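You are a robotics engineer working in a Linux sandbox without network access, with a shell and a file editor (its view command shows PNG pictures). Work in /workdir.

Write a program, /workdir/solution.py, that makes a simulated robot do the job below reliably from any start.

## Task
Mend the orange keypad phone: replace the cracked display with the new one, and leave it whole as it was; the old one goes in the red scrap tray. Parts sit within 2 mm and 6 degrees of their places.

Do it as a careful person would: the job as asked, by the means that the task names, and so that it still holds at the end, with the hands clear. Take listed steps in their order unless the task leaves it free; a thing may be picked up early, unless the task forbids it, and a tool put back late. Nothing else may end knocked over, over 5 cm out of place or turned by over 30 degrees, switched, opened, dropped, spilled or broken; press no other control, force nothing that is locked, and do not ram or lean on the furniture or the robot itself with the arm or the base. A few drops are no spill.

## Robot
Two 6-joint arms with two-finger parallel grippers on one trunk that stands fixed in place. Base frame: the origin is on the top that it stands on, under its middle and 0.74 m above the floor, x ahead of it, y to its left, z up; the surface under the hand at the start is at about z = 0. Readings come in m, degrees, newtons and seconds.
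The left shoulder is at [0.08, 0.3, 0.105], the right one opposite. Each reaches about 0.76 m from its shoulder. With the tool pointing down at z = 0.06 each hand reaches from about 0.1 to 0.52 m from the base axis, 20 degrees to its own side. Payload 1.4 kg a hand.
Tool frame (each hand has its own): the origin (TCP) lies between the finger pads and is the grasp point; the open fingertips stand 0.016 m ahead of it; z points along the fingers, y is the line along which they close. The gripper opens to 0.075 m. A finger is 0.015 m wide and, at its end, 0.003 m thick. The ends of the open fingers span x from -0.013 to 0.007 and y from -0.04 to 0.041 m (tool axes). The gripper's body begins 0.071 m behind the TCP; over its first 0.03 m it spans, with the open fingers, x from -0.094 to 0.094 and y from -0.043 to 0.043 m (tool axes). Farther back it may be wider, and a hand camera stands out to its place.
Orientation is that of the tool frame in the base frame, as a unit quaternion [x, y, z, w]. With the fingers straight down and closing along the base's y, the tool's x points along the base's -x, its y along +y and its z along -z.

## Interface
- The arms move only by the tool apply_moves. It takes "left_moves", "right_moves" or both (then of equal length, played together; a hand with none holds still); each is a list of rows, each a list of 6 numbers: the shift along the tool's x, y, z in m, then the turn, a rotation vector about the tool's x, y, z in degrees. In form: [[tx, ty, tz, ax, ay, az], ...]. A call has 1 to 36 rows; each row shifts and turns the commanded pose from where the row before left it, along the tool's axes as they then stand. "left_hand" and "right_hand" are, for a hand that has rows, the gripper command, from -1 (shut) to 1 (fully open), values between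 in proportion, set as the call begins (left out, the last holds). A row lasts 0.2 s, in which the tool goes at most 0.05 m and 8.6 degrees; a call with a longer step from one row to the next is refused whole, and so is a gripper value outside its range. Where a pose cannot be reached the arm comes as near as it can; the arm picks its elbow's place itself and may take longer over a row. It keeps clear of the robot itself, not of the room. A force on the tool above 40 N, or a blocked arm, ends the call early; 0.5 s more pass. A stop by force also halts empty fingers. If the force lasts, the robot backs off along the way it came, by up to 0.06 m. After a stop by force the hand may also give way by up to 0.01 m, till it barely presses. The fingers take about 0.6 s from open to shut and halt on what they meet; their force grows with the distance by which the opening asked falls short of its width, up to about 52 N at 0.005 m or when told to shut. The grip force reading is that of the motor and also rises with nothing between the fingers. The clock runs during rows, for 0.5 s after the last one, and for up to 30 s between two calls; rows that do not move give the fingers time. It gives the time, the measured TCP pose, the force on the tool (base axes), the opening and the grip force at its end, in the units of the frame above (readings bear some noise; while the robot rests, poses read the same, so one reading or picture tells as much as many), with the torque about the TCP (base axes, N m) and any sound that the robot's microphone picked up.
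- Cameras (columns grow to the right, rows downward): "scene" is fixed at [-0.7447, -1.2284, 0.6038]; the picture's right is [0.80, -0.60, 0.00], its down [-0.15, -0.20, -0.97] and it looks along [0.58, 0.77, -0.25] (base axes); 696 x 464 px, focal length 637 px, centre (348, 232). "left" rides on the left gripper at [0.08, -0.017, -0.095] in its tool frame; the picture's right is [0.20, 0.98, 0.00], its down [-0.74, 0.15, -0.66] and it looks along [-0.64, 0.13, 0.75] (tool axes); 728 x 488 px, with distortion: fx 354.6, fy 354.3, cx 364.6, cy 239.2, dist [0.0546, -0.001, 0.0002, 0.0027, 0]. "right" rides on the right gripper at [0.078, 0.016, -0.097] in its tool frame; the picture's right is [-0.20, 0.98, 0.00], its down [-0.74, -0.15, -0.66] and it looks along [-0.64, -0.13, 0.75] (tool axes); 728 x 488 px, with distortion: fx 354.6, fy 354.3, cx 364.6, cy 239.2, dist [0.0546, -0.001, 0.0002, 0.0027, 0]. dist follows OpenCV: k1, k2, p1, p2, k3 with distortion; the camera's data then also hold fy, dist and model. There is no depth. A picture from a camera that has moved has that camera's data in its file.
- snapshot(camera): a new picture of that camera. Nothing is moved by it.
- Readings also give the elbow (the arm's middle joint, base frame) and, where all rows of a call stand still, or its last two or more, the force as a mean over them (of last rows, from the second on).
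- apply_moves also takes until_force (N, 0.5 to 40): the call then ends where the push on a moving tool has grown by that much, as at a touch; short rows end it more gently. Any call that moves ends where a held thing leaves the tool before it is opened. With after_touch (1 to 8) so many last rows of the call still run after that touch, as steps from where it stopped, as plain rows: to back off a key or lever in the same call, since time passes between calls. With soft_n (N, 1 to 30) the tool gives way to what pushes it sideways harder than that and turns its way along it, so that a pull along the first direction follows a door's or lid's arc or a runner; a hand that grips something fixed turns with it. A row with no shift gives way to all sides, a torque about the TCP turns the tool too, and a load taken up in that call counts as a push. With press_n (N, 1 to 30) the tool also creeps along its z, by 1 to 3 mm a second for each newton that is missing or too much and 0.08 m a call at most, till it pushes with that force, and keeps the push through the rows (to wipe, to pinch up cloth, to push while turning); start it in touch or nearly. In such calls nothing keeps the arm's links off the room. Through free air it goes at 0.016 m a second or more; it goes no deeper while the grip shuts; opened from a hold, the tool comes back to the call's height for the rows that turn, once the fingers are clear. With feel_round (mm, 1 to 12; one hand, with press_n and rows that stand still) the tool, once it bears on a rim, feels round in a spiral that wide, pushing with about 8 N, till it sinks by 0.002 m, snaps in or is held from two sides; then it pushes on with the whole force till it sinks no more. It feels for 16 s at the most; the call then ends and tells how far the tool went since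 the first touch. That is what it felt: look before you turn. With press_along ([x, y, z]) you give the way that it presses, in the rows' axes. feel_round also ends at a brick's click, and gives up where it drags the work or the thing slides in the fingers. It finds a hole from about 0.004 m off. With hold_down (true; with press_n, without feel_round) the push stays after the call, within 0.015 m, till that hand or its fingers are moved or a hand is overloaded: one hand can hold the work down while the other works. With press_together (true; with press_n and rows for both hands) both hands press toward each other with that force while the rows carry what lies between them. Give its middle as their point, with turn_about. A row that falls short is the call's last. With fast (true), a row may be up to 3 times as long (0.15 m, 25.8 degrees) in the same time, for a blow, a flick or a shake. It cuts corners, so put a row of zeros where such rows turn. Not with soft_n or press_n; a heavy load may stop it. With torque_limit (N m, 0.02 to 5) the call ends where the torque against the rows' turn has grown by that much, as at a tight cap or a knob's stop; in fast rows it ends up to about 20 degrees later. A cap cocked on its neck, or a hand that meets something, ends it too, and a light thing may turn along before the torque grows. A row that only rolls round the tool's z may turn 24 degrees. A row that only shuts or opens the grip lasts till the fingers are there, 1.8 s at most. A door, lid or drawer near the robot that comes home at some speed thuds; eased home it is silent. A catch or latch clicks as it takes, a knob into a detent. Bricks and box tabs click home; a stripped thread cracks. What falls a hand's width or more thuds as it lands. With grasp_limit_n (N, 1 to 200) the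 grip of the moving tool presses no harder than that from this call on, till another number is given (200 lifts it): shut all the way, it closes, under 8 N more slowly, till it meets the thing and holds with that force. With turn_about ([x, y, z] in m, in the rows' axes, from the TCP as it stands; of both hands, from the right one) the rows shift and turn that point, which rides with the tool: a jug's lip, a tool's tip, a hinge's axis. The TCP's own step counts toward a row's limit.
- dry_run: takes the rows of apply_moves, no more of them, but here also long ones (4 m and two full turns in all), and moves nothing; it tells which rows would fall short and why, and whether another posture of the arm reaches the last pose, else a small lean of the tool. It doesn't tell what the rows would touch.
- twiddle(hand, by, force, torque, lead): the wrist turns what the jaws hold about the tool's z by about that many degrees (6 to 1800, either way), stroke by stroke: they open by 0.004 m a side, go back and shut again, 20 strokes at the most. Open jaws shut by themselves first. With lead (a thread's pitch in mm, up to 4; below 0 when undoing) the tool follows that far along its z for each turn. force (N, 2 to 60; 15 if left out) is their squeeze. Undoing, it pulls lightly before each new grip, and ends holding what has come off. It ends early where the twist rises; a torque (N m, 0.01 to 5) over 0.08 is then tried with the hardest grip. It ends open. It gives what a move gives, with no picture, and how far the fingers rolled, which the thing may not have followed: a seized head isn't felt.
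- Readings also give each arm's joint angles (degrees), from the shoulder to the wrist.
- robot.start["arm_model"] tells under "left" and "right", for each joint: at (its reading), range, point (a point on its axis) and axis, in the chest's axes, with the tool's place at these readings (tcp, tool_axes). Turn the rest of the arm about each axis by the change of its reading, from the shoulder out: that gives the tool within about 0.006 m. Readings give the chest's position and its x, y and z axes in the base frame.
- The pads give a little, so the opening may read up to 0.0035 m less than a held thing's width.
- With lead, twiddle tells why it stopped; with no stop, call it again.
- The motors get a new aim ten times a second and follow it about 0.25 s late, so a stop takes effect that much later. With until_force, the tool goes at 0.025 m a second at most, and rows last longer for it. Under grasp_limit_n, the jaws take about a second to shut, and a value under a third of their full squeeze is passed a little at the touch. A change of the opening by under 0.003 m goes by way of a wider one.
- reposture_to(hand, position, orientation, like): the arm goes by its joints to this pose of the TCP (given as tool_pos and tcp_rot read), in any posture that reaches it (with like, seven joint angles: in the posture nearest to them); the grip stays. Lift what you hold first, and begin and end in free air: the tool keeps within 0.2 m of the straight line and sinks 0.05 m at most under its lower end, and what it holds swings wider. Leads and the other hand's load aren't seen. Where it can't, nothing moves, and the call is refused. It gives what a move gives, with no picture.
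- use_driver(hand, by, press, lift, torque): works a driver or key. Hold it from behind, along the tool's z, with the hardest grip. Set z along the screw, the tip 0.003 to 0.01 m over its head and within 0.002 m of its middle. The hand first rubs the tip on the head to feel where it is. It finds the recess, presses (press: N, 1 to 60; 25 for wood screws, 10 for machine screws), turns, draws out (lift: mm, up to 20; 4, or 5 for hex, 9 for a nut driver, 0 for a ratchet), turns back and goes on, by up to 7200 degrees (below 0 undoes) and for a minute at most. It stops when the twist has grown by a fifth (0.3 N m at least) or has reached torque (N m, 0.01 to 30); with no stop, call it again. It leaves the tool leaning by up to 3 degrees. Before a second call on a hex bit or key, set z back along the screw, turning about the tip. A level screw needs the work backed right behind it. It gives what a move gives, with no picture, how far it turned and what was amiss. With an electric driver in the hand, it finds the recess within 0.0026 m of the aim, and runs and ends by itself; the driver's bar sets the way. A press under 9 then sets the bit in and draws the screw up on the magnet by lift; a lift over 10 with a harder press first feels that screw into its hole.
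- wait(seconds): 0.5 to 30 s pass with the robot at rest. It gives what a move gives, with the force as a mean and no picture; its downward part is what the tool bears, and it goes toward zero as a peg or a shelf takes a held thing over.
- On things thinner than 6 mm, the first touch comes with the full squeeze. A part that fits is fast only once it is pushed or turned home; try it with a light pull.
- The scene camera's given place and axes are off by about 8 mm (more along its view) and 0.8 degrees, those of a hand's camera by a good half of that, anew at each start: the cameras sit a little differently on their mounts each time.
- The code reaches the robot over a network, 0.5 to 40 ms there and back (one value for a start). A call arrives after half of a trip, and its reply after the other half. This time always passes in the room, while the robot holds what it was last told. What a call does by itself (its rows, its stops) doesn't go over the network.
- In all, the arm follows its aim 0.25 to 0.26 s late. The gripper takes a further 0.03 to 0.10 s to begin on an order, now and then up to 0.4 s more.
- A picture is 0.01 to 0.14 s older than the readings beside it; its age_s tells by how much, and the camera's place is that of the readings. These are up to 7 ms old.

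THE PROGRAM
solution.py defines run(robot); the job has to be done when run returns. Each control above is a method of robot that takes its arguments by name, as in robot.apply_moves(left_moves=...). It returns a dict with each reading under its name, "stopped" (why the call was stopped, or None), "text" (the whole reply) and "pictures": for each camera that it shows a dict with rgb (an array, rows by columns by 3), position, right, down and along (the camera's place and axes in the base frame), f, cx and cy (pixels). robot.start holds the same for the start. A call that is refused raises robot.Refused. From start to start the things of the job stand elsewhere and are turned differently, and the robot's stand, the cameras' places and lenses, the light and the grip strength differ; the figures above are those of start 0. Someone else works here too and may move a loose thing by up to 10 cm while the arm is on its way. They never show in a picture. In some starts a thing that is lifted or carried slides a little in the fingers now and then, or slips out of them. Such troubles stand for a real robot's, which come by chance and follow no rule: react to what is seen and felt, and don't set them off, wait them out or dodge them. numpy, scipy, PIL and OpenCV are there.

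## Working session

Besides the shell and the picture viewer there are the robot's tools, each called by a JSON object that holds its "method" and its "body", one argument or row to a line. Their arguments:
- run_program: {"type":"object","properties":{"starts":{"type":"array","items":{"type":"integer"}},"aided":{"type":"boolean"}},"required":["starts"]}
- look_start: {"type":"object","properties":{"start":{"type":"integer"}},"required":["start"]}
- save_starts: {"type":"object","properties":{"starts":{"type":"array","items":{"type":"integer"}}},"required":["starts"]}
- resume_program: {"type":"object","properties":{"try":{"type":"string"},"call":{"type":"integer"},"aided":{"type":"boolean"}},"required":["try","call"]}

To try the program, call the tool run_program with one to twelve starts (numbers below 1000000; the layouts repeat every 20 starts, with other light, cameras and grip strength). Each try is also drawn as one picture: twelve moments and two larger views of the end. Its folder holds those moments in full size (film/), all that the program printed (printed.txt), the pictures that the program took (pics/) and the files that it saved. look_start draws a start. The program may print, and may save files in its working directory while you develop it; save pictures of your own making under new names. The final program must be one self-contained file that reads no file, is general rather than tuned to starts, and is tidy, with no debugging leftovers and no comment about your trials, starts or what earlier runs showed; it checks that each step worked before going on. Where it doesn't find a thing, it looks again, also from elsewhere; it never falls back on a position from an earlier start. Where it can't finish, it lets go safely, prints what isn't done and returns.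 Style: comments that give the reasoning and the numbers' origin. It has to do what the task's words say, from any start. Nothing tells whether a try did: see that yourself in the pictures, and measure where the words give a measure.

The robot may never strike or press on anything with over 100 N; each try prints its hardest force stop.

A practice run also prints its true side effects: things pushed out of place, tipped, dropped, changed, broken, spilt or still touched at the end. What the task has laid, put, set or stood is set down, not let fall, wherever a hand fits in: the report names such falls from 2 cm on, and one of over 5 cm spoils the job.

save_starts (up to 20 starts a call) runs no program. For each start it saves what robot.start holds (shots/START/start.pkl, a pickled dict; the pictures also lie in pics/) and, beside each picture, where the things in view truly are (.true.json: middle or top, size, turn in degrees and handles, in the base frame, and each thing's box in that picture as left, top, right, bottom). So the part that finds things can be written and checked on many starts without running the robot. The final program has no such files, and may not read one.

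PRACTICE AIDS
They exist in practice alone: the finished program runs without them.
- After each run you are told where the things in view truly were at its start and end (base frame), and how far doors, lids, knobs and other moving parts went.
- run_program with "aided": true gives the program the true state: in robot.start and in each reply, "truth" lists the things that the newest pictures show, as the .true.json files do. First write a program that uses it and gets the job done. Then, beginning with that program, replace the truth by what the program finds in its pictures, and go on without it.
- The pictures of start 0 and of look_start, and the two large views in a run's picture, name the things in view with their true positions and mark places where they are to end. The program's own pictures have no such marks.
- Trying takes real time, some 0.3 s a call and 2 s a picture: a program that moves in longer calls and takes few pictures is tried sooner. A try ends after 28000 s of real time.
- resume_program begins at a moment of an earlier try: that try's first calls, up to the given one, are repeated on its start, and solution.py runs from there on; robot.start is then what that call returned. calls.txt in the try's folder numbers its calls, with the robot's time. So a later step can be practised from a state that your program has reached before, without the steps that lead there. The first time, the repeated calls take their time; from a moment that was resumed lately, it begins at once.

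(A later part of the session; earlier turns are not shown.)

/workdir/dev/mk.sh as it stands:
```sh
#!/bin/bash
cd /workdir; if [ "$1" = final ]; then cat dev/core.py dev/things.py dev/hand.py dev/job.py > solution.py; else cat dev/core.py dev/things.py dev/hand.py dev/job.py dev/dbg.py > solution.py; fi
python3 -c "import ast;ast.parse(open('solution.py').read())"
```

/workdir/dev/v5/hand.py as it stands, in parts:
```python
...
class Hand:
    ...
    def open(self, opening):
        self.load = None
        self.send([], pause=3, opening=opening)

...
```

{"method": "run_program", "body": {
  "starts": [5012,5113,5214,5315,5416,5517,5618,5719,5800,5901,6002,6103]
}}

```text
start 5012: the program ran to its end; ended at 288 s after 254 calls; force stops 0; side effects: none; picture: runs/039_start5012/film.png
truly, at the start (base frame, m): new display middle [0.257, 0.083, 0.016], turned -63.0 degrees; white key mat middle [0.284, 0.188, 0.038], turned -90.0 degrees; green keypad phone body middle [0.308, 0.188, 0.031], turned -90.0 degrees; orange front cover middle [0.308, 0.188, 0.036], turned -90.0 degrees; cracked display middle [0.332, 0.188, 0.036], turned -90.0 degrees; scrap tray top [0.378, 0.038, 0.004], turned -90.0 degrees; stripped grey chassis middle [0.323, -0.352, 0.027], turned -90.0 degrees; silver shield cover middle [0.379, -0.221, 0.013], turned -90.0 degrees; beige parts board middle [0.308, 0.348, 0.007], turned -90.0 degrees; white parts board middle [0.323, -0.187, 0.007], turned -90.0 degrees; phone rebuild leaflet middle [0.577, -0.352, 0.133], turned -90.0 degrees; teal logic board middle [0.363, -0.141, 0.016], turned -90.0 degrees; keypad phone leaflet middle [0.589, 0.188, 0.133], turned -93.0 degrees; grey parts board middle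 [0.323, -0.517, 0.009], turned -90.0 degrees; black spares board middle [0.257, 0.083, 0.007], turned -63.0 degrees; red scrap tray middle [0.378, 0.038, 0.01], turned -90.0 degrees
truly, at the end (base frame, m): new display middle [0.332, 0.188, 0.036], turned -90.0 degrees; white key mat middle [0.284, 0.188, 0.038], turned -90.0 degrees; green keypad phone body middle [0.308, 0.188, 0.031], turned -90.0 degrees; steel display retainer middle [0.329, 0.188, 0.037], turned -90.0 degrees; orange front cover middle [0.308, 0.188, 0.036], turned -90.0 degrees; cracked display middle [0.376, 0.039, 0.006], turned -90.0 degrees; scrap tray top [0.378, 0.038, 0.004], turned -90.0 degrees; stripped grey chassis middle [0.323, -0.352, 0.027], turned -90.0 degrees; silver shield cover middle [0.379, -0.221, 0.013], turned -90.0 degrees; black spares board middle [0.257, 0.083, 0.007], turned -63.0 degrees; white parts board middle [0.323, -0.187, 0.007], turned -90.0 degrees; phone rebuild leaflet middle [0.577, -0.352, 0.133], turned -90.0 degrees; teal logic board middle [0.363, -0.141, 0.016], turned -90.0 degrees; beige parts board middle [0.308, 0.348, 0.007], turned -90.0 degrees; red scrap tray middle [0.378, 0.038, 0.01], turned -90.0 degrees; grey parts board middle [0.323, -0.517, 0.009], turned -90.0 degrees
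Done: the phone has its new display, and the cracked one lies in the scrap tray.

start 5113: the program ran to its end; ended at 279 s after 239 calls; force stops 0; side effects: none; picture: runs/039_start5113/film.png
truly, at the start (base frame, m): new display middle [0.201, 0.046, 0.016], turned -85.0 degrees; white key mat middle [0.234, 0.188, 0.038], turned -90.0 degrees; green keypad phone body middle [0.258, 0.188, 0.031], turned -90.0 degrees; orange front cover middle [0.258, 0.188, 0.036], turned -90.0 degrees; cracked display middle [0.282, 0.188, 0.036], turned -90.0 degrees; scrap tray top [0.328, 0.038, 0.004], turned -90.0 degrees; keypad phone leaflet middle [0.511, 0.254, 0.133], turned -89.0 degrees; phone rebuild leaflet middle [0.527, -0.352, 0.133], turned -90.0 degrees; silver shield cover middle [0.329, -0.221, 0.013], turned -90.0 degrees; stripped grey chassis middle [0.273, -0.352, 0.027], turned -90.0 degrees; beige parts board middle [0.258, 0.348, 0.007], turned -90.0 degrees; round gold buzzer motor middle [0.259, -0.227, 0.016], turned -90.0 degrees; teal logic board middle [0.313, -0.141, 0.016], turned -90.0 degrees; white parts board middle [0.273, -0.187, 0.007], turned -90.0 degrees; grey parts board middle [0.273, -0.517, 0.009], turned -90.0 degrees; red scrap tray middle [0.328, 0.038, 0.01], turned -90.0 degrees
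truly, at the end (base frame, m): new display middle [0.282, 0.188, 0.036], turned -90.0 degrees; white key mat middle [0.234, 0.188, 0.038], turned -90.0 degrees; green keypad phone body middle [0.258, 0.188, 0.031], turned -90.0 degrees; steel display retainer middle [0.279, 0.188, 0.037], turned -90.0 degrees; orange front cover middle [0.258, 0.188, 0.036], turned -90.0 degrees; cracked display middle [0.329, 0.037, 0.006], turned -90.0 degrees; scrap tray top [0.328, 0.038, 0.004], turned -90.0 degrees; phone rebuild leaflet middle [0.527, -0.352, 0.133], turned -90.0 degrees; silver shield cover middle [0.329, -0.221, 0.013], turned -90.0 degrees; stripped grey chassis middle [0.273, -0.352, 0.027], turned -90.0 degrees; black spares board middle [0.201, 0.046, 0.007], turned -85.0 degrees; round gold buzzer motor middle [0.259, -0.227, 0.016], turned -90.0 degrees; beige parts board middle [0.258, 0.348, 0.007], turned -90.0 degrees; red scrap tray middle [0.328, 0.038, 0.01], turned -90.0 degrees; teal logic board middle [0.313, -0.141, 0.016], turned -90.0 degrees; white parts board middle [0.273, -0.187, 0.007], turned -90.0 degrees
Done: the phone has its new display, and the cracked one lies in the scrap tray.

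start 5214: the program ran to its end; ended at 287 s after 241 calls; force stops 0; side effects: none; picture: runs/039_start5214/film.png
truly, at the start (base frame, m): new display middle [0.255, 0.128, 0.016], turned -73.0 degrees; white key mat middle [0.284, 0.288, 0.038], turned -90.0 degrees; green keypad phone body middle [0.308, 0.288, 0.031], turned -90.0 degrees; steel display retainer middle [0.329, 0.288, 0.037], turned -90.0 degrees; orange front cover middle [0.308, 0.288, 0.036], turned -90.0 degrees; cracked display middle [0.332, 0.288, 0.036], turned -90.0 degrees; scrap tray top [0.378, 0.138, 0.004], turned -90.0 degrees; stripped grey chassis middle [0.323, -0.252, 0.027], turned -90.0 degrees; phone rebuild leaflet middle [0.577, -0.252, 0.133], turned -90.0 degrees; grey parts board middle [0.323, -0.417, 0.009], turned -90.0 degrees; keypad phone leaflet middle [0.588, 0.349, 0.133], turned -98.0 degrees; red scrap tray middle [0.378, 0.138, 0.01], turned -90.0 degrees; beige parts board middle [0.308, 0.448, 0.007], turned -90.0 degrees; silver shield cover middle [0.379, -0.121, 0.013], turned -90.0 degrees; round gold buzzer motor middle [0.309, -0.127, 0.016], turned -90.0 degrees; slim black battery middle [0.247, -0.417, 0.017], turned 0.0 degrees
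truly, at the end (base frame, m): new display middle [0.332, 0.288, 0.036], turned -90.0 degrees; white key mat middle [0.284, 0.288, 0.038], turned -90.0 degrees; green keypad phone body middle [0.308, 0.288, 0.031], turned -90.0 degrees; steel display retainer middle [0.329, 0.288, 0.037], turned -90.0 degrees; orange front cover middle [0.308, 0.288, 0.036], turned -90.0 degrees; cracked display middle [0.379, 0.138, 0.006], turned -90.0 degrees; scrap tray top [0.378, 0.138, 0.004], turned -90.0 degrees; stripped grey chassis middle [0.323, -0.252, 0.027], turned -90.0 degrees; phone rebuild leaflet middle [0.577, -0.252, 0.133], turned -90.0 degrees; grey parts board middle [0.323, -0.417, 0.009], turned -90.0 degrees; beige parts board middle [0.308, 0.448, 0.007], turned -90.0 degrees; red scrap tray middle [0.378, 0.138, 0.01], turned -90.0 degrees; black spares board middle [0.255, 0.128, 0.007], turned -73.0 degrees; silver shield cover middle [0.379, -0.121, 0.013], turned -90.0 degrees; round gold buzzer motor middle [0.309, -0.127, 0.016], turned -90.0 degrees; slim black battery middle [0.247, -0.417, 0.017], turned 0.0 degrees
Done: the phone has its new display, and the cracked one lies in the scrap tray.

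start 5315: the program ran to its end; ended at 306 s after 259 calls; force stops 0; side effects: none; picture: runs/039_start5315/film.png
truly, at the start (base frame, m): new display middle [0.225, 0.126, 0.016], turned -81.0 degrees; white key mat middle [0.284, 0.238, 0.038], turned -90.0 degrees; steel display retainer middle [0.329, 0.238, 0.037], turned -90.0 degrees; orange front cover middle [0.308, 0.238, 0.036], turned -90.0 degrees; cracked display middle [0.332, 0.238, 0.036], turned -90.0 degrees; scrap tray top [0.378, 0.088, 0.004], turned -90.0 degrees; stripped grey chassis middle [0.323, -0.302, 0.027], turned -90.0 degrees; silver shield cover middle [0.379, -0.171, 0.013], turned -90.0 degrees; beige parts board middle [0.308, 0.398, 0.007], turned -90.0 degrees; phone rebuild leaflet middle [0.577, -0.302, 0.133], turned -90.0 degrees; keypad phone leaflet middle [0.598, 0.22, 0.133], turned -84.0 degrees; white parts board middle [0.323, -0.137, 0.007], turned -90.0 degrees; square camera module middle [0.309, -0.129, 0.018], turned -90.0 degrees; black ringer speaker middle [0.263, -0.159, 0.016], turned -90.0 degrees; grey parts board middle [0.323, -0.467, 0.009], turned -90.0 degrees; teal logic board middle [0.363, -0.091, 0.016], turned -90.0 degrees
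truly, at the end (base frame, m): new display middle [0.332, 0.238, 0.036], turned -90.0 degrees; white key mat middle [0.284, 0.238, 0.038], turned -90.0 degrees; steel display retainer middle [0.329, 0.238, 0.037], turned -90.0 degrees; orange front cover middle [0.308, 0.238, 0.036], turned -90.0 degrees; cracked display middle [0.38, 0.088, 0.006], turned -90.0 degrees; scrap tray top [0.378, 0.088, 0.004], turned -90.0 degrees; stripped grey chassis middle [0.323, -0.302, 0.027], turned -90.0 degrees; silver shield cover middle [0.379, -0.171, 0.013], turned -90.0 degrees; phone rebuild leaflet middle [0.577, -0.302, 0.133], turned -90.0 degrees; black spares board middle [0.225, 0.126, 0.007], turned -81.0 degrees; beige parts board middle [0.308, 0.398, 0.007], turned -90.0 degrees; red scrap tray middle [0.378, 0.088, 0.01], turned -90.0 degrees; white parts board middle [0.323, -0.137, 0.007], turned -90.0 degrees; square camera module middle [0.309, -0.129, 0.018], turned -90.0 degrees; black ringer speaker middle [0.263, -0.159, 0.016], turned -90.0 degrees; grey parts board middle [0.323, -0.467, 0.009], turned -90.0 degrees
Done: the phone has its new display, and the cracked one lies in the scrap tray.

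start 5416: the program ran to its end; ended at 292 s after 252 calls; force stops 0; side effects: none; picture: runs/039_start5416/film.png
truly, at the start (base frame, m): new display middle [0.149, 0.057, 0.016], turned -120.0 degrees; white key mat middle [0.234, 0.188, 0.038], turned -90.0 degrees; green keypad phone body middle [0.258, 0.188, 0.031], turned -90.0 degrees; orange front cover middle [0.258, 0.188, 0.036], turned -90.0 degrees; phone rebuild leaflet middle [0.527, -0.352, 0.133], turned -90.0 degrees; silver shield cover middle [0.329, -0.221, 0.013], turned -90.0 degrees; stripped grey chassis middle [0.273, -0.352, 0.027], turned -90.0 degrees; beige parts board middle [0.258, 0.348, 0.007], turned -90.0 degrees; teal logic board middle [0.313, -0.141, 0.016], turned -90.0 degrees; white parts board middle [0.273, -0.187, 0.007], turned -90.0 degrees; keypad phone leaflet middle [0.568, 0.12, 0.133], turned -91.0 degrees; grey parts board middle [0.273, -0.517, 0.009], turned -90.0 degrees; red scrap tray middle [0.328, 0.038, 0.01], turned -90.0 degrees; slim black battery middle [0.197, -0.517, 0.017], turned 0.0 degrees; black spares board middle [0.149, 0.057, 0.007], turned -120.0 degrees
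truly, at the end (base frame, m): new display middle [0.282, 0.188, 0.036], turned -90.0 degrees; white key mat middle [0.234, 0.188, 0.038], turned -90.0 degrees; green keypad phone body middle [0.258, 0.188, 0.031], turned -90.0 degrees; steel display retainer middle [0.279, 0.188, 0.037], turned -90.0 degrees; orange front cover middle [0.258, 0.188, 0.036], turned -90.0 degrees; cracked display middle [0.327, 0.037, 0.006], turned -90.0 degrees; scrap tray top [0.328, 0.038, 0.004], turned -90.0 degrees; phone rebuild leaflet middle [0.527, -0.352, 0.133], turned -90.0 degrees; silver shield cover middle [0.329, -0.221, 0.013], turned -90.0 degrees; stripped grey chassis middle [0.273, -0.352, 0.027], turned -90.0 degrees; beige parts board middle [0.258, 0.348, 0.007], turned -90.0 degrees; red scrap tray middle [0.328, 0.038, 0.01], turned -90.0 degrees; teal logic board middle [0.313, -0.141, 0.016], turned -90.0 degrees; black spares board middle [0.149, 0.057, 0.007], turned -120.0 degrees; white parts board middle [0.273, -0.187, 0.007], turned -90.0 degrees; grey parts board middle [0.273, -0.517, 0.009], turned -90.0 degrees
Done: the phone has its new display, and the cracked one lies in the scrap tray.

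start 5517: the program ran to its end; ended at 290 s after 237 calls; force stops 0; side effects: none; picture: runs/039_start5517/film.png
truly, at the start (base frame, m): new display middle [0.207, 0.083, 0.016], turned -88.0 degrees; white key mat middle [0.234, 0.288, 0.038], turned -90.0 degrees; green keypad phone body middle [0.258, 0.288, 0.031], turned -90.0 degrees; orange front cover middle [0.258, 0.288, 0.036], turned -90.0 degrees; cracked display middle [0.282, 0.288, 0.036], turned -90.0 degrees; scrap tray top [0.337, 0.185, 0.004], turned 117.0 degrees; phone rebuild leaflet middle [0.527, -0.252, 0.133], turned -90.0 degrees; keypad phone leaflet middle [0.548, 0.242, 0.133], turned -86.0 degrees; stripped grey chassis middle [0.273, -0.252, 0.027], turned -90.0 degrees; red scrap tray middle [0.337, 0.185, 0.01], turned 117.0 degrees; grey parts board middle [0.273, -0.417, 0.009], turned -90.0 degrees; beige parts board middle [0.258, 0.448, 0.007], turned -90.0 degrees; white parts board middle [0.273, -0.087, 0.007], turned -90.0 degrees; square camera module middle [0.259, -0.079, 0.018], turned -90.0 degrees; teal logic board middle [0.313, -0.041, 0.016], turned -90.0 degrees; black ringer speaker middle [0.213, -0.109, 0.016], turned -90.0 degrees
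truly, at the end (base frame, m): new display middle [0.282, 0.288, 0.036], turned -90.0 degrees; white key mat middle [0.234, 0.288, 0.038], turned -90.0 degrees; green keypad phone body middle [0.258, 0.288, 0.031], turned -90.0 degrees; steel display retainer middle [0.279, 0.288, 0.037], turned -90.0 degrees; orange front cover middle [0.258, 0.288, 0.036], turned -90.0 degrees; cracked display middle [0.339, 0.184, 0.006], turned -90.0 degrees; scrap tray top [0.337, 0.185, 0.004], turned 117.0 degrees; phone rebuild leaflet middle [0.527, -0.252, 0.133], turned -90.0 degrees; stripped grey chassis middle [0.273, -0.252, 0.027], turned -90.0 degrees; red scrap tray middle [0.337, 0.185, 0.01], turned 117.0 degrees; beige parts board middle [0.258, 0.448, 0.007], turned -90.0 degrees; grey parts board middle [0.273, -0.417, 0.009], turned -90.0 degrees; black spares board middle [0.207, 0.083, 0.007], turned -88.0 degrees; white parts board middle [0.273, -0.087, 0.007], turned -90.0 degrees; square camera module middle [0.259, -0.079, 0.018], turned -90.0 degrees; teal logic board middle [0.313, -0.041, 0.016], turned -90.0 degrees
Done: the phone has its new display, and the cracked one lies in the scrap tray.

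start 5618: the program ran to its end; ended at 61 s after 53 calls; force stops 0; side effects: none; picture: runs/039_start5618/film.png
truly, at the start (base frame, m): new display middle [0.188, 0.247, 0.016], turned -98.0 degrees; white key mat middle [0.284, 0.338, 0.038], turned -90.0 degrees; green keypad phone body middle [0.308, 0.338, 0.031], turned -90.0 degrees; steel display retainer middle [0.329, 0.338, 0.037], turned -90.0 degrees; orange front cover middle [0.308, 0.338, 0.036], turned -90.0 degrees; cracked display middle [0.332, 0.338, 0.036], turned -90.0 degrees; scrap tray top [0.363, 0.241, 0.004], turned -179.0 degrees; red scrap tray middle [0.363, 0.241, 0.01], turned -179.0 degrees; keypad phone leaflet middle [0.552, 0.306, 0.133], turned -94.0 degrees; stripped grey chassis middle [0.323, -0.202, 0.027], turned -90.0 degrees; grey parts board middle [0.323, -0.367, 0.009], turned -90.0 degrees; phone rebuild leaflet middle [0.577, -0.202, 0.133], turned -90.0 degrees; black spares board middle [0.188, 0.247, 0.007], turned -98.0 degrees; beige parts board middle [0.308, 0.498, 0.007], turned -90.0 degrees; black ringer speaker middle [0.263, -0.059, 0.016], turned -90.0 degrees; white parts board middle [0.323, -0.037, 0.007], turned -90.0 degrees
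truly, at the end (base frame, m): new display middle [0.188, 0.247, 0.016], turned -98.0 degrees; white key mat middle [0.284, 0.338, 0.038], turned -90.0 degrees; green keypad phone body middle [0.308, 0.338, 0.031], turned -90.0 degrees; steel display retainer middle [0.329, 0.338, 0.037], turned -90.0 degrees; orange front cover middle [0.308, 0.338, 0.036], turned -90.0 degrees; cracked display middle [0.332, 0.338, 0.036], turned -90.0 degrees; scrap tray top [0.363, 0.241, 0.004], turned -179.0 degrees; stripped grey chassis middle [0.323, -0.202, 0.027], turned -90.0 degrees; grey parts board middle [0.323, -0.367, 0.009], turned -90.0 degrees; red scrap tray middle [0.363, 0.241, 0.01], turned -179.0 degrees; black spares board middle [0.188, 0.247, 0.007], turned -98.0 degrees; beige parts board middle [0.308, 0.498, 0.007], turned -90.0 degrees; phone rebuild leaflet middle [0.577, -0.202, 0.133], turned -90.0 degrees; keypad phone leaflet middle [0.552, 0.306, 0.133], turned -94.0 degrees; black ringer speaker middle [0.263, -0.059, 0.016], turned -90.0 degrees; white parts board middle [0.323, -0.037, 0.007], turned -90.0 degrees
cannot see the fingers; trying again
cannot see the fingers; trying again
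cannot see the fingers; trying again
cannot see the fingers; trying again
cannot see the fingers; trying again
cannot see the fingers; trying again
cannot see the fingers; trying again
cannot see the fingers; trying again
Not done: front cover to the parts board, key mat to the parts board, retainer to the parts board, cracked display to the scrap tray, new display to the orange phone, retainer to the orange phone, key mat to the orange phone, front cover to the orange phone

start 5719: the program ran to its end; ended at 266 s after 235 calls; force stops 0; side effects: none; picture: runs/039_start5719/film.png
truly, at the start (base frame, m): new display middle [0.199, 0.172, 0.016], turned -95.0 degrees; white key mat middle [0.234, 0.288, 0.038], turned -90.0 degrees; green keypad phone body middle [0.258, 0.288, 0.031], turned -90.0 degrees; orange front cover middle [0.258, 0.288, 0.036], turned -90.0 degrees; cracked display middle [0.282, 0.288, 0.036], turned -90.0 degrees; scrap tray top [0.323, 0.182, 0.004], turned -71.0 degrees; phone rebuild leaflet middle [0.527, -0.252, 0.133], turned -90.0 degrees; keypad phone leaflet middle [0.523, 0.228, 0.133], turned -91.0 degrees; stripped grey chassis middle [0.273, -0.252, 0.027], turned -90.0 degrees; red scrap tray middle [0.323, 0.182, 0.01], turned -71.0 degrees; grey parts board middle [0.273, -0.417, 0.009], turned -90.0 degrees; beige parts board middle [0.258, 0.448, 0.007], turned -90.0 degrees; black spares board middle [0.199, 0.172, 0.007], turned -95.0 degrees; white parts board middle [0.273, -0.087, 0.007], turned -90.0 degrees; square camera module middle [0.259, -0.079, 0.018], turned -90.0 degrees; teal logic board middle [0.313, -0.041, 0.016], turned -90.0 degrees
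truly, at the end (base frame, m): new display middle [0.282, 0.288, 0.036], turned -90.0 degrees; white key mat middle [0.234, 0.288, 0.038], turned -89.0 degrees; green keypad phone body middle [0.258, 0.288, 0.031], turned -90.0 degrees; steel display retainer middle [0.279, 0.288, 0.037], turned -90.0 degrees; orange front cover middle [0.258, 0.288, 0.036], turned -90.0 degrees; cracked display middle [0.325, 0.182, 0.006], turned -90.0 degrees; scrap tray top [0.323, 0.182, 0.004], turned -71.0 degrees; phone rebuild leaflet middle [0.527, -0.252, 0.133], turned -90.0 degrees; stripped grey chassis middle [0.273, -0.252, 0.027], turned -90.0 degrees; red scrap tray middle [0.323, 0.182, 0.01], turned -71.0 degrees; black spares board middle [0.199, 0.172, 0.007], turned -95.0 degrees; beige parts board middle [0.258, 0.448, 0.007], turned -90.0 degrees; grey parts board middle [0.273, -0.417, 0.009], turned -90.0 degrees; keypad phone leaflet middle [0.523, 0.228, 0.133], turned -91.0 degrees; white parts board middle [0.273, -0.087, 0.007], turned -90.0 degrees; square camera module middle [0.259, -0.079, 0.018], turned -90.0 degrees
Done: the phone has its new display, and the cracked one lies in the scrap tray.

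start 5800: the program ran to its end; ended at 611 s after 502 calls; force stops 0; side effects: none; picture: runs/039_start5800/film.png
truly, at the start (base frame, m): new display middle [0.157, 0.071, 0.016], turned -86.0 degrees; white key mat middle [0.184, 0.188, 0.038], turned -90.0 degrees; green keypad phone body middle [0.208, 0.188, 0.031], turned -90.0 degrees; orange front cover middle [0.208, 0.188, 0.036], turned -90.0 degrees; cracked display middle [0.232, 0.188, 0.036], turned -90.0 degrees; silver shield cover middle [0.279, -0.221, 0.013], turned -90.0 degrees; stripped grey chassis middle [0.223, -0.352, 0.027], turned -90.0 degrees; round gold buzzer motor middle [0.209, -0.227, 0.016], turned -90.0 degrees; phone rebuild leaflet middle [0.477, -0.352, 0.133], turned -90.0 degrees; white parts board middle [0.223, -0.187, 0.007], turned -90.0 degrees; keypad phone leaflet middle [0.511, 0.15, 0.133], turned -85.0 degrees; teal logic board middle [0.263, -0.141, 0.016], turned -90.0 degrees; beige parts board middle [0.208, 0.348, 0.007], turned -90.0 degrees; grey parts board middle [0.223, -0.517, 0.009], turned -90.0 degrees; slim black battery middle [0.147, -0.517, 0.017], turned 0.0 degrees; red scrap tray middle [0.278, 0.038, 0.01], turned -90.0 degrees
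truly, at the end (base frame, m): new display middle [0.232, 0.188, 0.036], turned -90.0 degrees; white key mat middle [0.184, 0.188, 0.038], turned -90.0 degrees; green keypad phone body middle [0.208, 0.188, 0.031], turned -90.0 degrees; steel display retainer middle [0.286, 0.186, 0.019], turned -93.0 degrees; orange front cover middle [0.208, 0.188, 0.036], turned -90.0 degrees; cracked display middle [0.278, 0.039, 0.006], turned -90.0 degrees; scrap tray top [0.278, 0.038, 0.004], turned -90.0 degrees; silver shield cover middle [0.279, -0.221, 0.013], turned -90.0 degrees; stripped grey chassis middle [0.223, -0.352, 0.027], turned -90.0 degrees; black spares board middle [0.157, 0.071, 0.007], turned -86.0 degrees; round gold buzzer motor middle [0.209, -0.227, 0.016], turned -90.0 degrees; phone rebuild leaflet middle [0.477, -0.352, 0.133], turned -90.0 degrees; white parts board middle [0.223, -0.187, 0.007], turned -90.0 degrees; teal logic board middle [0.263, -0.141, 0.016], turned -90.0 degrees; red scrap tray middle [0.278, 0.038, 0.01], turned -90.0 degrees; beige parts board middle [0.208, 0.348, 0.007], turned -90.0 degrees
the front cover does not go into its seat; trying again
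the front cover does not go into its seat; trying again
Done: the phone has its new display, and the cracked one lies in the scrap tray.

start 5901: the program ran to its end; ended at 318 s after 263 calls; force stops 0; side effects: none; picture: runs/039_start5901/film.png
truly, at the start (base frame, m): new display middle [0.199, 0.208, 0.016], turned -104.0 degrees; white key mat middle [0.284, 0.338, 0.038], turned -90.0 degrees; green keypad phone body middle [0.308, 0.338, 0.031], turned -90.0 degrees; steel display retainer middle [0.329, 0.338, 0.037], turned -90.0 degrees; orange front cover middle [0.308, 0.338, 0.036], turned -90.0 degrees; cracked display middle [0.332, 0.338, 0.036], turned -90.0 degrees; scrap tray top [0.361, 0.193, 0.004], turned 78.0 degrees; stripped grey chassis middle [0.323, -0.202, 0.027], turned -90.0 degrees; red scrap tray middle [0.361, 0.193, 0.01], turned 78.0 degrees; grey parts board middle [0.323, -0.367, 0.009], turned -90.0 degrees; keypad phone leaflet middle [0.576, 0.354, 0.133], turned -96.0 degrees; phone rebuild leaflet middle [0.577, -0.202, 0.133], turned -90.0 degrees; black spares board middle [0.199, 0.208, 0.007], turned -104.0 degrees; beige parts board middle [0.308, 0.498, 0.007], turned -90.0 degrees; silver shield cover middle [0.379, -0.071, 0.013], turned -90.0 degrees; round gold buzzer motor middle [0.309, -0.077, 0.016], turned -90.0 degrees
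truly, at the end (base frame, m): new display middle [0.332, 0.338, 0.036], turned -90.0 degrees; white key mat middle [0.284, 0.338, 0.038], turned -90.0 degrees; green keypad phone body middle [0.308, 0.338, 0.031], turned -90.0 degrees; steel display retainer middle [0.329, 0.338, 0.037], turned -90.0 degrees; orange front cover middle [0.308, 0.338, 0.036], turned -90.0 degrees; cracked display middle [0.361, 0.192, 0.006], turned -91.0 degrees; scrap tray top [0.361, 0.193, 0.004], turned 78.0 degrees; stripped grey chassis middle [0.323, -0.202, 0.027], turned -90.0 degrees; grey parts board middle [0.323, -0.367, 0.009], turned -90.0 degrees; red scrap tray middle [0.361, 0.193, 0.01], turned 78.0 degrees; beige parts board middle [0.308, 0.498, 0.007], turned -90.0 degrees; phone rebuild leaflet middle [0.577, -0.202, 0.133], turned -90.0 degrees; black spares board middle [0.199, 0.208, 0.007], turned -104.0 degrees; silver shield cover middle [0.379, -0.071, 0.013], turned -90.0 degrees; round gold buzzer motor middle [0.309, -0.077, 0.016], turned -90.0 degrees; keypad phone leaflet middle [0.576, 0.354, 0.133], turned -96.0 degrees
Done: the phone has its new display, and the cracked one lies in the scrap tray.

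start 6002: the program ran to its end; ended at 279 s after 244 calls; force stops 0; side effects: none; picture: runs/039_start6002/film.png
truly, at the start (base frame, m): new display middle [0.165, 0.096, 0.016], turned -107.0 degrees; white key mat middle [0.234, 0.188, 0.038], turned -90.0 degrees; green keypad phone body middle [0.258, 0.188, 0.031], turned -90.0 degrees; orange front cover middle [0.258, 0.188, 0.036], turned -90.0 degrees; cracked display middle [0.282, 0.188, 0.036], turned -90.0 degrees; scrap tray top [0.328, 0.038, 0.004], turned -90.0 degrees; phone rebuild leaflet middle [0.527, -0.352, 0.133], turned -90.0 degrees; silver shield cover middle [0.329, -0.221, 0.013], turned -90.0 degrees; keypad phone leaflet middle [0.538, 0.23, 0.133], turned -90.0 degrees; beige parts board middle [0.258, 0.348, 0.007], turned -90.0 degrees; round gold buzzer motor middle [0.259, -0.227, 0.016], turned -90.0 degrees; teal logic board middle [0.313, -0.141, 0.016], turned -90.0 degrees; white parts board middle [0.273, -0.187, 0.007], turned -90.0 degrees; grey parts board middle [0.273, -0.517, 0.009], turned -90.0 degrees; red scrap tray middle [0.328, 0.038, 0.01], turned -90.0 degrees; black spares board middle [0.165, 0.096, 0.007], turned -107.0 degrees
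truly, at the end (base frame, m): new display middle [0.282, 0.188, 0.036], turned -90.0 degrees; white key mat middle [0.234, 0.188, 0.038], turned -90.0 degrees; green keypad phone body middle [0.258, 0.188, 0.031], turned -90.0 degrees; steel display retainer middle [0.279, 0.188, 0.037], turned -90.0 degrees; orange front cover middle [0.258, 0.188, 0.036], turned -90.0 degrees; cracked display middle [0.329, 0.038, 0.006], turned -90.0 degrees; scrap tray top [0.328, 0.038, 0.004], turned -90.0 degrees; phone rebuild leaflet middle [0.527, -0.352, 0.133], turned -90.0 degrees; silver shield cover middle [0.329, -0.221, 0.013], turned -90.0 degrees; black spares board middle [0.165, 0.096, 0.007], turned -107.0 degrees; round gold buzzer motor middle [0.259, -0.227, 0.016], turned -90.0 degrees; beige parts board middle [0.258, 0.348, 0.007], turned -90.0 degrees; red scrap tray middle [0.328, 0.038, 0.01], turned -90.0 degrees; teal logic board middle [0.313, -0.141, 0.016], turned -90.0 degrees; white parts board middle [0.273, -0.187, 0.007], turned -90.0 degrees; keypad phone leaflet middle [0.538, 0.23, 0.133], turned -90.0 degrees
Done: the phone has its new display, and the cracked one lies in the scrap tray.

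start 6103: the program ran to its end; ended at 301 s after 264 calls; force stops 0; side effects: none; picture: runs/039_start6103/film.png
truly, at the start (base frame, m): new display middle [0.149, 0.2, 0.016], turned -99.0 degrees; white key mat middle [0.234, 0.288, 0.038], turned -90.0 degrees; green keypad phone body middle [0.258, 0.288, 0.031], turned -90.0 degrees; orange front cover middle [0.258, 0.288, 0.036], turned -90.0 degrees; cracked display middle [0.282, 0.288, 0.036], turned -90.0 degrees; scrap tray top [0.328, 0.138, 0.004], turned -90.0 degrees; keypad phone leaflet middle [0.529, 0.296, 0.133], turned -83.0 degrees; phone rebuild leaflet middle [0.527, -0.252, 0.133], turned -90.0 degrees; stripped grey chassis middle [0.273, -0.252, 0.027], turned -90.0 degrees; red scrap tray middle [0.328, 0.138, 0.01], turned -90.0 degrees; grey parts board middle [0.273, -0.417, 0.009], turned -90.0 degrees; beige parts board middle [0.258, 0.448, 0.007], turned -90.0 degrees; white parts board middle [0.273, -0.087, 0.007], turned -90.0 degrees; black spares board middle [0.149, 0.2, 0.007], turned -99.0 degrees; blue earphone socket middle [0.259, -0.031, 0.017], turned -90.0 degrees; green port board middle [0.213, -0.045, 0.016], turned -90.0 degrees
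truly, at the end (base frame, m): new display middle [0.282, 0.288, 0.036], turned -90.0 degrees; white key mat middle [0.234, 0.288, 0.038], turned -90.0 degrees; green keypad phone body middle [0.258, 0.288, 0.031], turned -90.0 degrees; steel display retainer middle [0.279, 0.288, 0.037], turned -90.0 degrees; orange front cover middle [0.258, 0.288, 0.036], turned -90.0 degrees; cracked display middle [0.328, 0.138, 0.006], turned -90.0 degrees; scrap tray top [0.328, 0.138, 0.004], turned -90.0 degrees; phone rebuild leaflet middle [0.527, -0.252, 0.133], turned -90.0 degrees; stripped grey chassis middle [0.273, -0.252, 0.027], turned -90.0 degrees; black spares board middle [0.149, 0.2, 0.007], turned -99.0 degrees; beige parts board middle [0.258, 0.448, 0.007], turned -90.0 degrees; red scrap tray middle [0.328, 0.138, 0.01], turned -90.0 degrees; grey parts board middle [0.273, -0.417, 0.009], turned -90.0 degrees; keypad phone leaflet middle [0.529, 0.296, 0.133], turned -83.0 degrees; white parts board middle [0.273, -0.087, 0.007], turned -90.0 degrees; blue earphone socket middle [0.259, -0.031, 0.017], turned -90.0 degrees
Done: the phone has its new display, and the cracked one lies in the scrap tray.
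```

```bash
cd /workdir
ls runs/039_start5618 runs/039_start5618/pics | head -50; ls runs/039_start5800/pics | wc -l; ls runs/039_start5800/pics | tr '\n' ' ' | cut -c1-2500; head -5 runs/039_start5800/calls.txt | cut -c1-250
```

```text
runs/039_start5618:
calls.txt
film
film.png
pics
printed.txt
solution.py

runs/039_start5618/pics:
000_left.json
000_left.png
000_right.json
000_right.png
000_scene.json
000_scene.png
007_left.json
007_left.png
011_left.json
011_left.png
018_left.json
018_left.png
025_left.json
025_left.png
032_left.json
032_left.png
039_left.json
039_left.png
046_left.json
046_left.png
053_left.json
053_left.png
060_left.json
060_left.png
198
000_left.json 000_left.png 000_right.json 000_right.png 000_scene.json 000_scene.png 007_left.json 007_left.png 010_left.json 010_left.png 014_left.json 014_left.png 018_left.json 018_left.png 022_left.json 022_left.png 029_left.json 029_left.png 032_left.json 032_left.png 036_left.json 036_left.png 047_left.json 047_left.png 053_left.json 053_left.png 059_left.json 059_left.png 063_left.json 063_left.png 067_left.json 067_left.png 079_left.json 079_left.png 082_left.json 082_left.png 088_left.json 088_left.png 092_left.json 092_left.png 095_left.json 095_left.png 106_left.json 106_left.png 110_left.json 110_left.png 118_left.json 118_left.png 121_left.json 121_left.png 125_left.json 125_left.png 136_left.json 136_left.png 140_left.json 140_left.png 147_left.json 147_left.png 151_left.json 151_left.png 153_left.json 153_left.png 157_left.json 157_left.png 164_left.json 164_left.png 168_left.json 168_left.png 173_left.json 173_left.png 176_left.json 176_left.png 179_left.json 179_left.png 184_left.json 184_left.png 193_left.json 193_left.png 196_left.json 196_left.png 202_left.json 202_left.png 205_left.json 205_left.png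 207_left.json 207_left.png 218_left.json 218_left.png 220_left.json 220_left.png 233_left.json 233_left.png 241_left.json 241_left.png 246_left.json 246_left.png 257_left.json 257_left.png 260_left.json 260_left.png 262_left.json 262_left.png 273_left.json 273_left.png 276_left.json 276_left.png 281_left.json 281_left.png 283_left.json 283_left.png 287_left.json 287_left.png 290_left.json 290_left.png 294_left.json 294_left.png 296_left.json 296_left.png 300_left.json 300_left.png 302_left.json 302_left.png 306_left.json 306_left.png 308_left.json 308_left.png 312_left.json 312_left.png 326_left.json 326_left.png 332_left.json 332_left.png 336_left.json 336_left.png 347_left.json 347_left.png 350_left.json 350_left.png 352_left.json 352_left.png 365_left.json 365_left.png 367_left.json 367_left.png 380_left.json 380_left.png 382_left.json 382_left.png 393_left.json 393_left.png 395_left.json 395_left.png 410_left.json 410_left.png 413_left.json 413_left.png 425_left.json 425_left.png 427_left.json 427_left.png 441_left.json 441_left.png 443_left.json 443_left.png 446_left.json 446_left.png 461_left.json 461_left.png 466_left.json 466_left.png 469_left.json 469_left.png 478_left.json 478_left.png 481_left.json 481_left.png 483_left.json 483_left.png 493_left.json 493_left.png 495_left.json 495_left.png 508_left.json 508_left.png 510_left.jso
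1 1.0 s apply_moves
2 2.1 s apply_moves
3 4.3 s apply_moves
4 4.3 s dry_run
5 5.2 s apply_moves
```

View /workdir/runs/039_start5800/film.png

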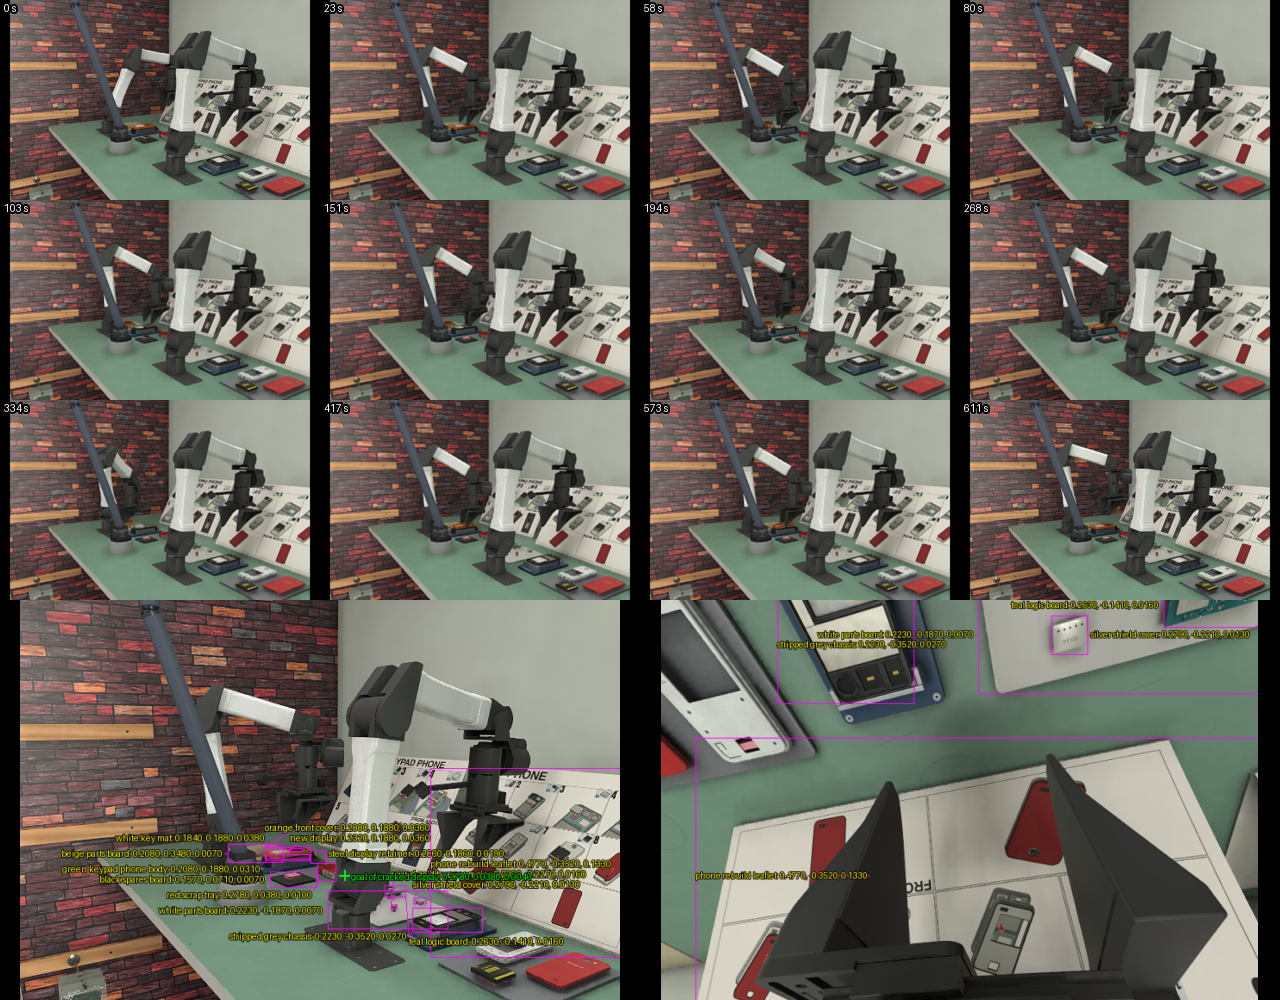

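```bash
cd /workdir && cat > dev/pm.py <<'EOF'
import sys,cv2,glob,numpy as np
def mont(d,ns,cols=4,s=0.55,roi=None,out='/workdir/v/m.jpg'):
    ims=[]
    for n in ns:
        im=cv2.imread('%s/pics/%03d_left.png'%(d,n))
        if roi: im=im[roi[1]:roi[3],roi[0]:roi[2]]
        im=cv2.resize(im,None,fx=s,fy=s,interpolation=cv2.INTER_AREA if s<1 else cv2.INTER_CUBIC); cv2.putText(im,str(n),(4,16),0,0.6,(0,255,255),2); ims.append(im)
    while len(ims)%cols: ims.append(np.zeros_like(ims[0]))
    cv2.imwrite(out,np.vstack([np.hstack(ims[i:i+cols]) for i in range(0,len(ims),cols)]),[1,88])
EOF
python3 -c "
exec(open('dev/pm.py').read())
mont('runs/039_start5800',[176,179,184,193,196,202,205,207,218,220,233,241,246,257,260,262],4,0.7,(130,0,680,400))
mont('runs/039_start5618',[0,7,11,18],2,1.0,None,'/workdir/v/n.jpg')
"; cat runs/039_start5800/pics/007_left.json | cut -c1-600
```

```text
{"position": [0.1231, 0.2812, 0.2279], "right": [-0.2043, 0.9789, 0.0013], "down": [0.7404, 0.1537, 0.6544], "along": [0.6404, 0.1347, -0.7562], "f": 354.6, "cx": 364.6, "cy": 239.2, "fy": 354.3, "dist": [0.0546, -0.001, 0.0002, 0.0027, 0], "model": "radial", "age_s": 0.028}
```

View /workdir/v/m.jpg

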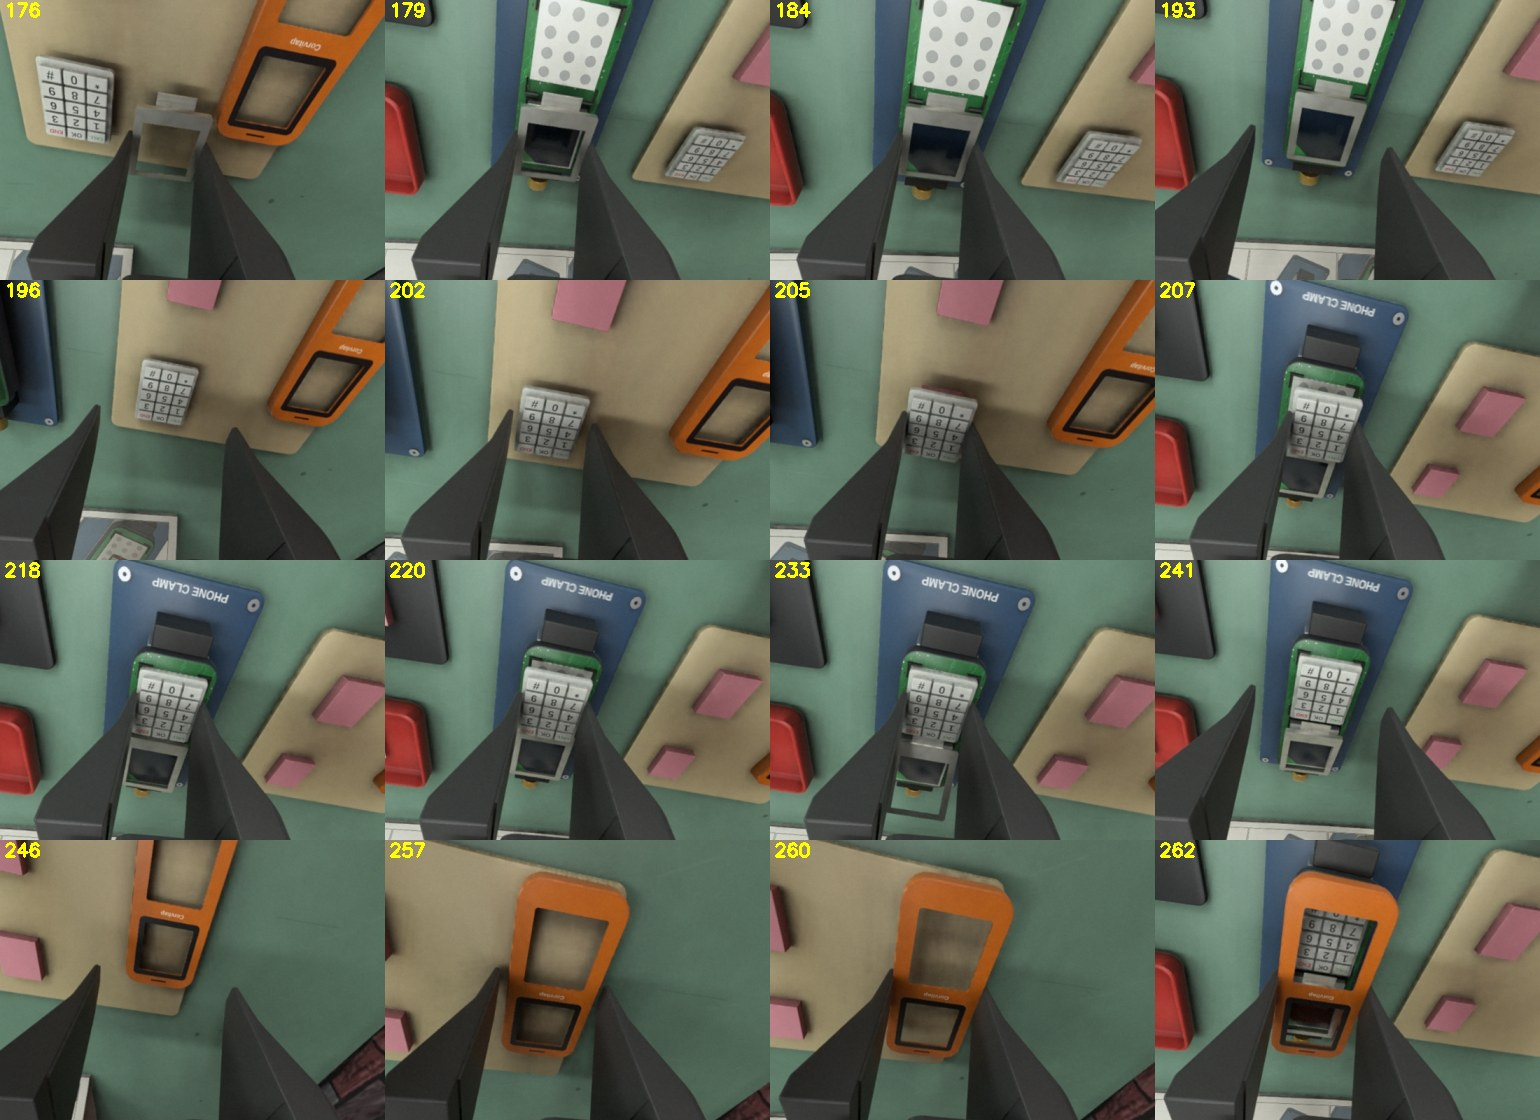

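View /workdir/v/n.jpg

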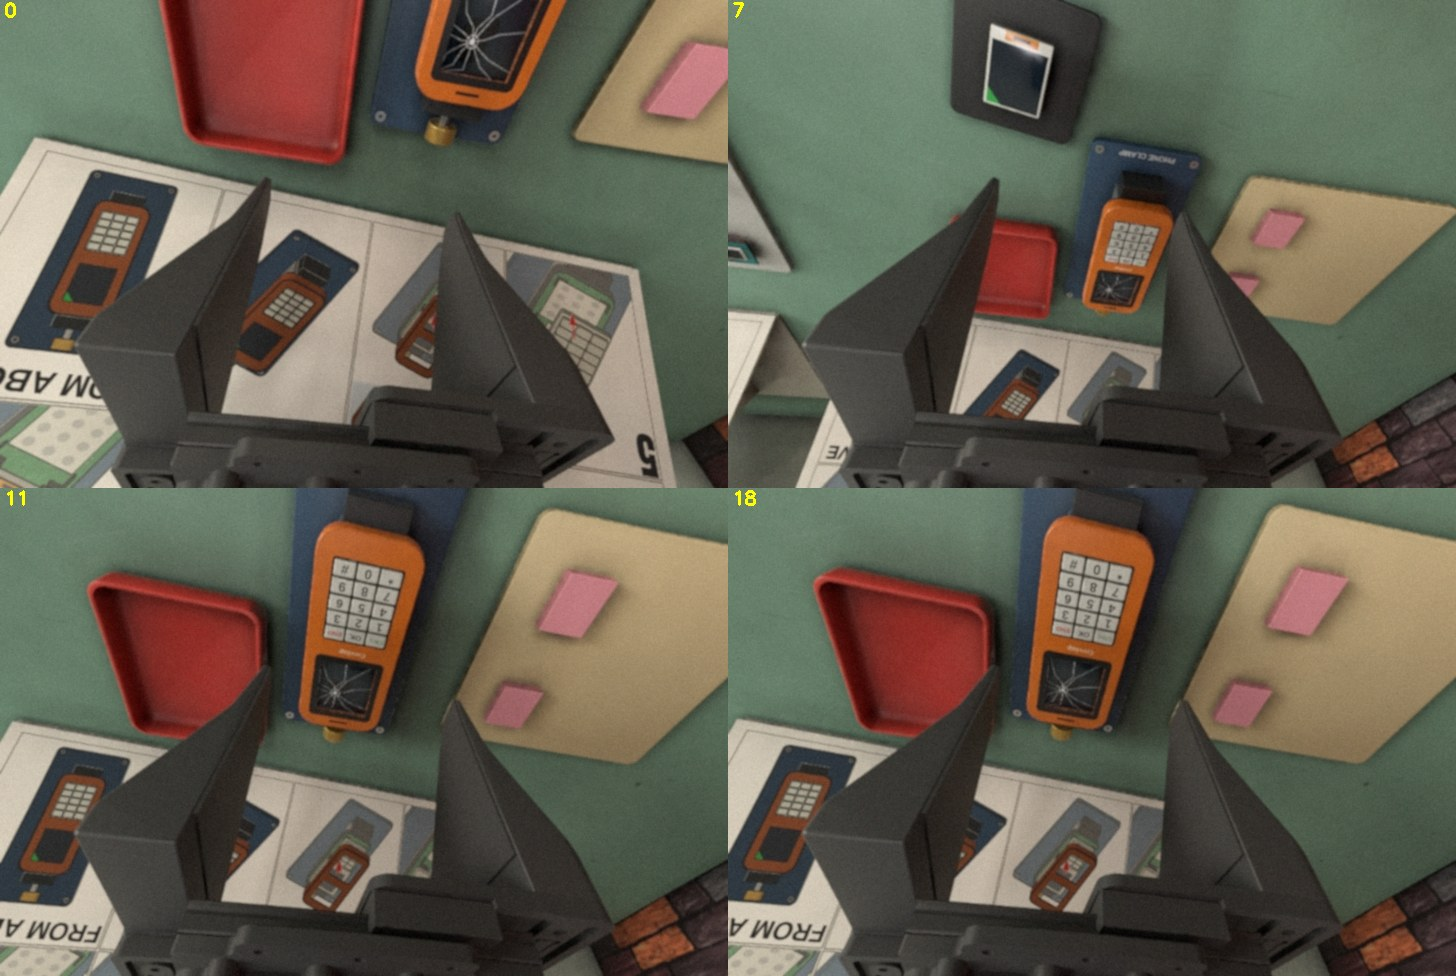

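```bash
cd /workdir && python3 -c "
exec(open('dev/pm.py').read())
mont('runs/039_start5800',[184,193,207,218,220,233],3,2.4,(250,110,460,380))
"; sed -n 176,242p runs/039_start5800/calls.txt | tr '\n' ';' | cut -c1-2500; dev/mk.sh
```

```text
176 200.0 s apply_moves;177 200.0 s snapshot;178 202.9 s apply_moves;179 202.9 s snapshot;180 204.1 s apply_moves;181 205.1 s apply_moves;182 206.0 s apply_moves;183 207.0 s apply_moves;184 207.9 s apply_moves;185 208.9 s apply_moves;186 209.8 s apply_moves;187 216.4 s apply_moves;188 216.5 s snapshot;189 218.2 s apply_moves;190 218.3 s snapshot;191 219.5 s apply_moves;192 220.4 s apply_moves;193 221.4 s apply_moves;194 222.3 s apply_moves;195 223.3 s apply_moves;196 224.3 s apply_moves;197 225.2 s apply_moves;198 226.2 s apply_moves;199 227.1 s apply_moves;200 228.1 s apply_moves;201 234.7 s apply_moves;202 234.7 s snapshot;203 235.7 s apply_moves;204 237.1 s apply_moves;205 238.6 s apply_moves;206 240.0 s apply_moves;207 240.0 s dry_run;208 240.9 s apply_moves;209 241.0 s snapshot;210 241.6 s dry_run;211 241.7 s dry_run;212 241.7 s dry_run;213 245.3 s apply_moves;214 245.3 s snapshot;215 247.5 s apply_moves;216 247.5 s dry_run;217 249.2 s apply_moves;218 250.6 s apply_moves;219 251.5 s apply_moves;220 252.4 s apply_moves;221 253.4 s apply_moves;222 254.4 s apply_moves;223 255.3 s apply_moves;224 255.3 s snapshot;225 257.6 s apply_moves;226 259.5 s apply_moves;227 259.5 s snapshot;228 263.4 s apply_moves;229 263.4 s snapshot;230 264.6 s apply_moves;231 265.6 s apply_moves;232 266.5 s apply_moves;233 267.5 s apply_moves;234 268.5 s apply_moves;235 269.4 s apply_moves;236 270.4 s apply_moves;237 271.3 s apply_moves;238 276.5 s apply_moves;239 276.6 s snapshot;240 279.0 s apply_moves;241 280.9 s apply_moves;242 280.9 s snapshot;
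```

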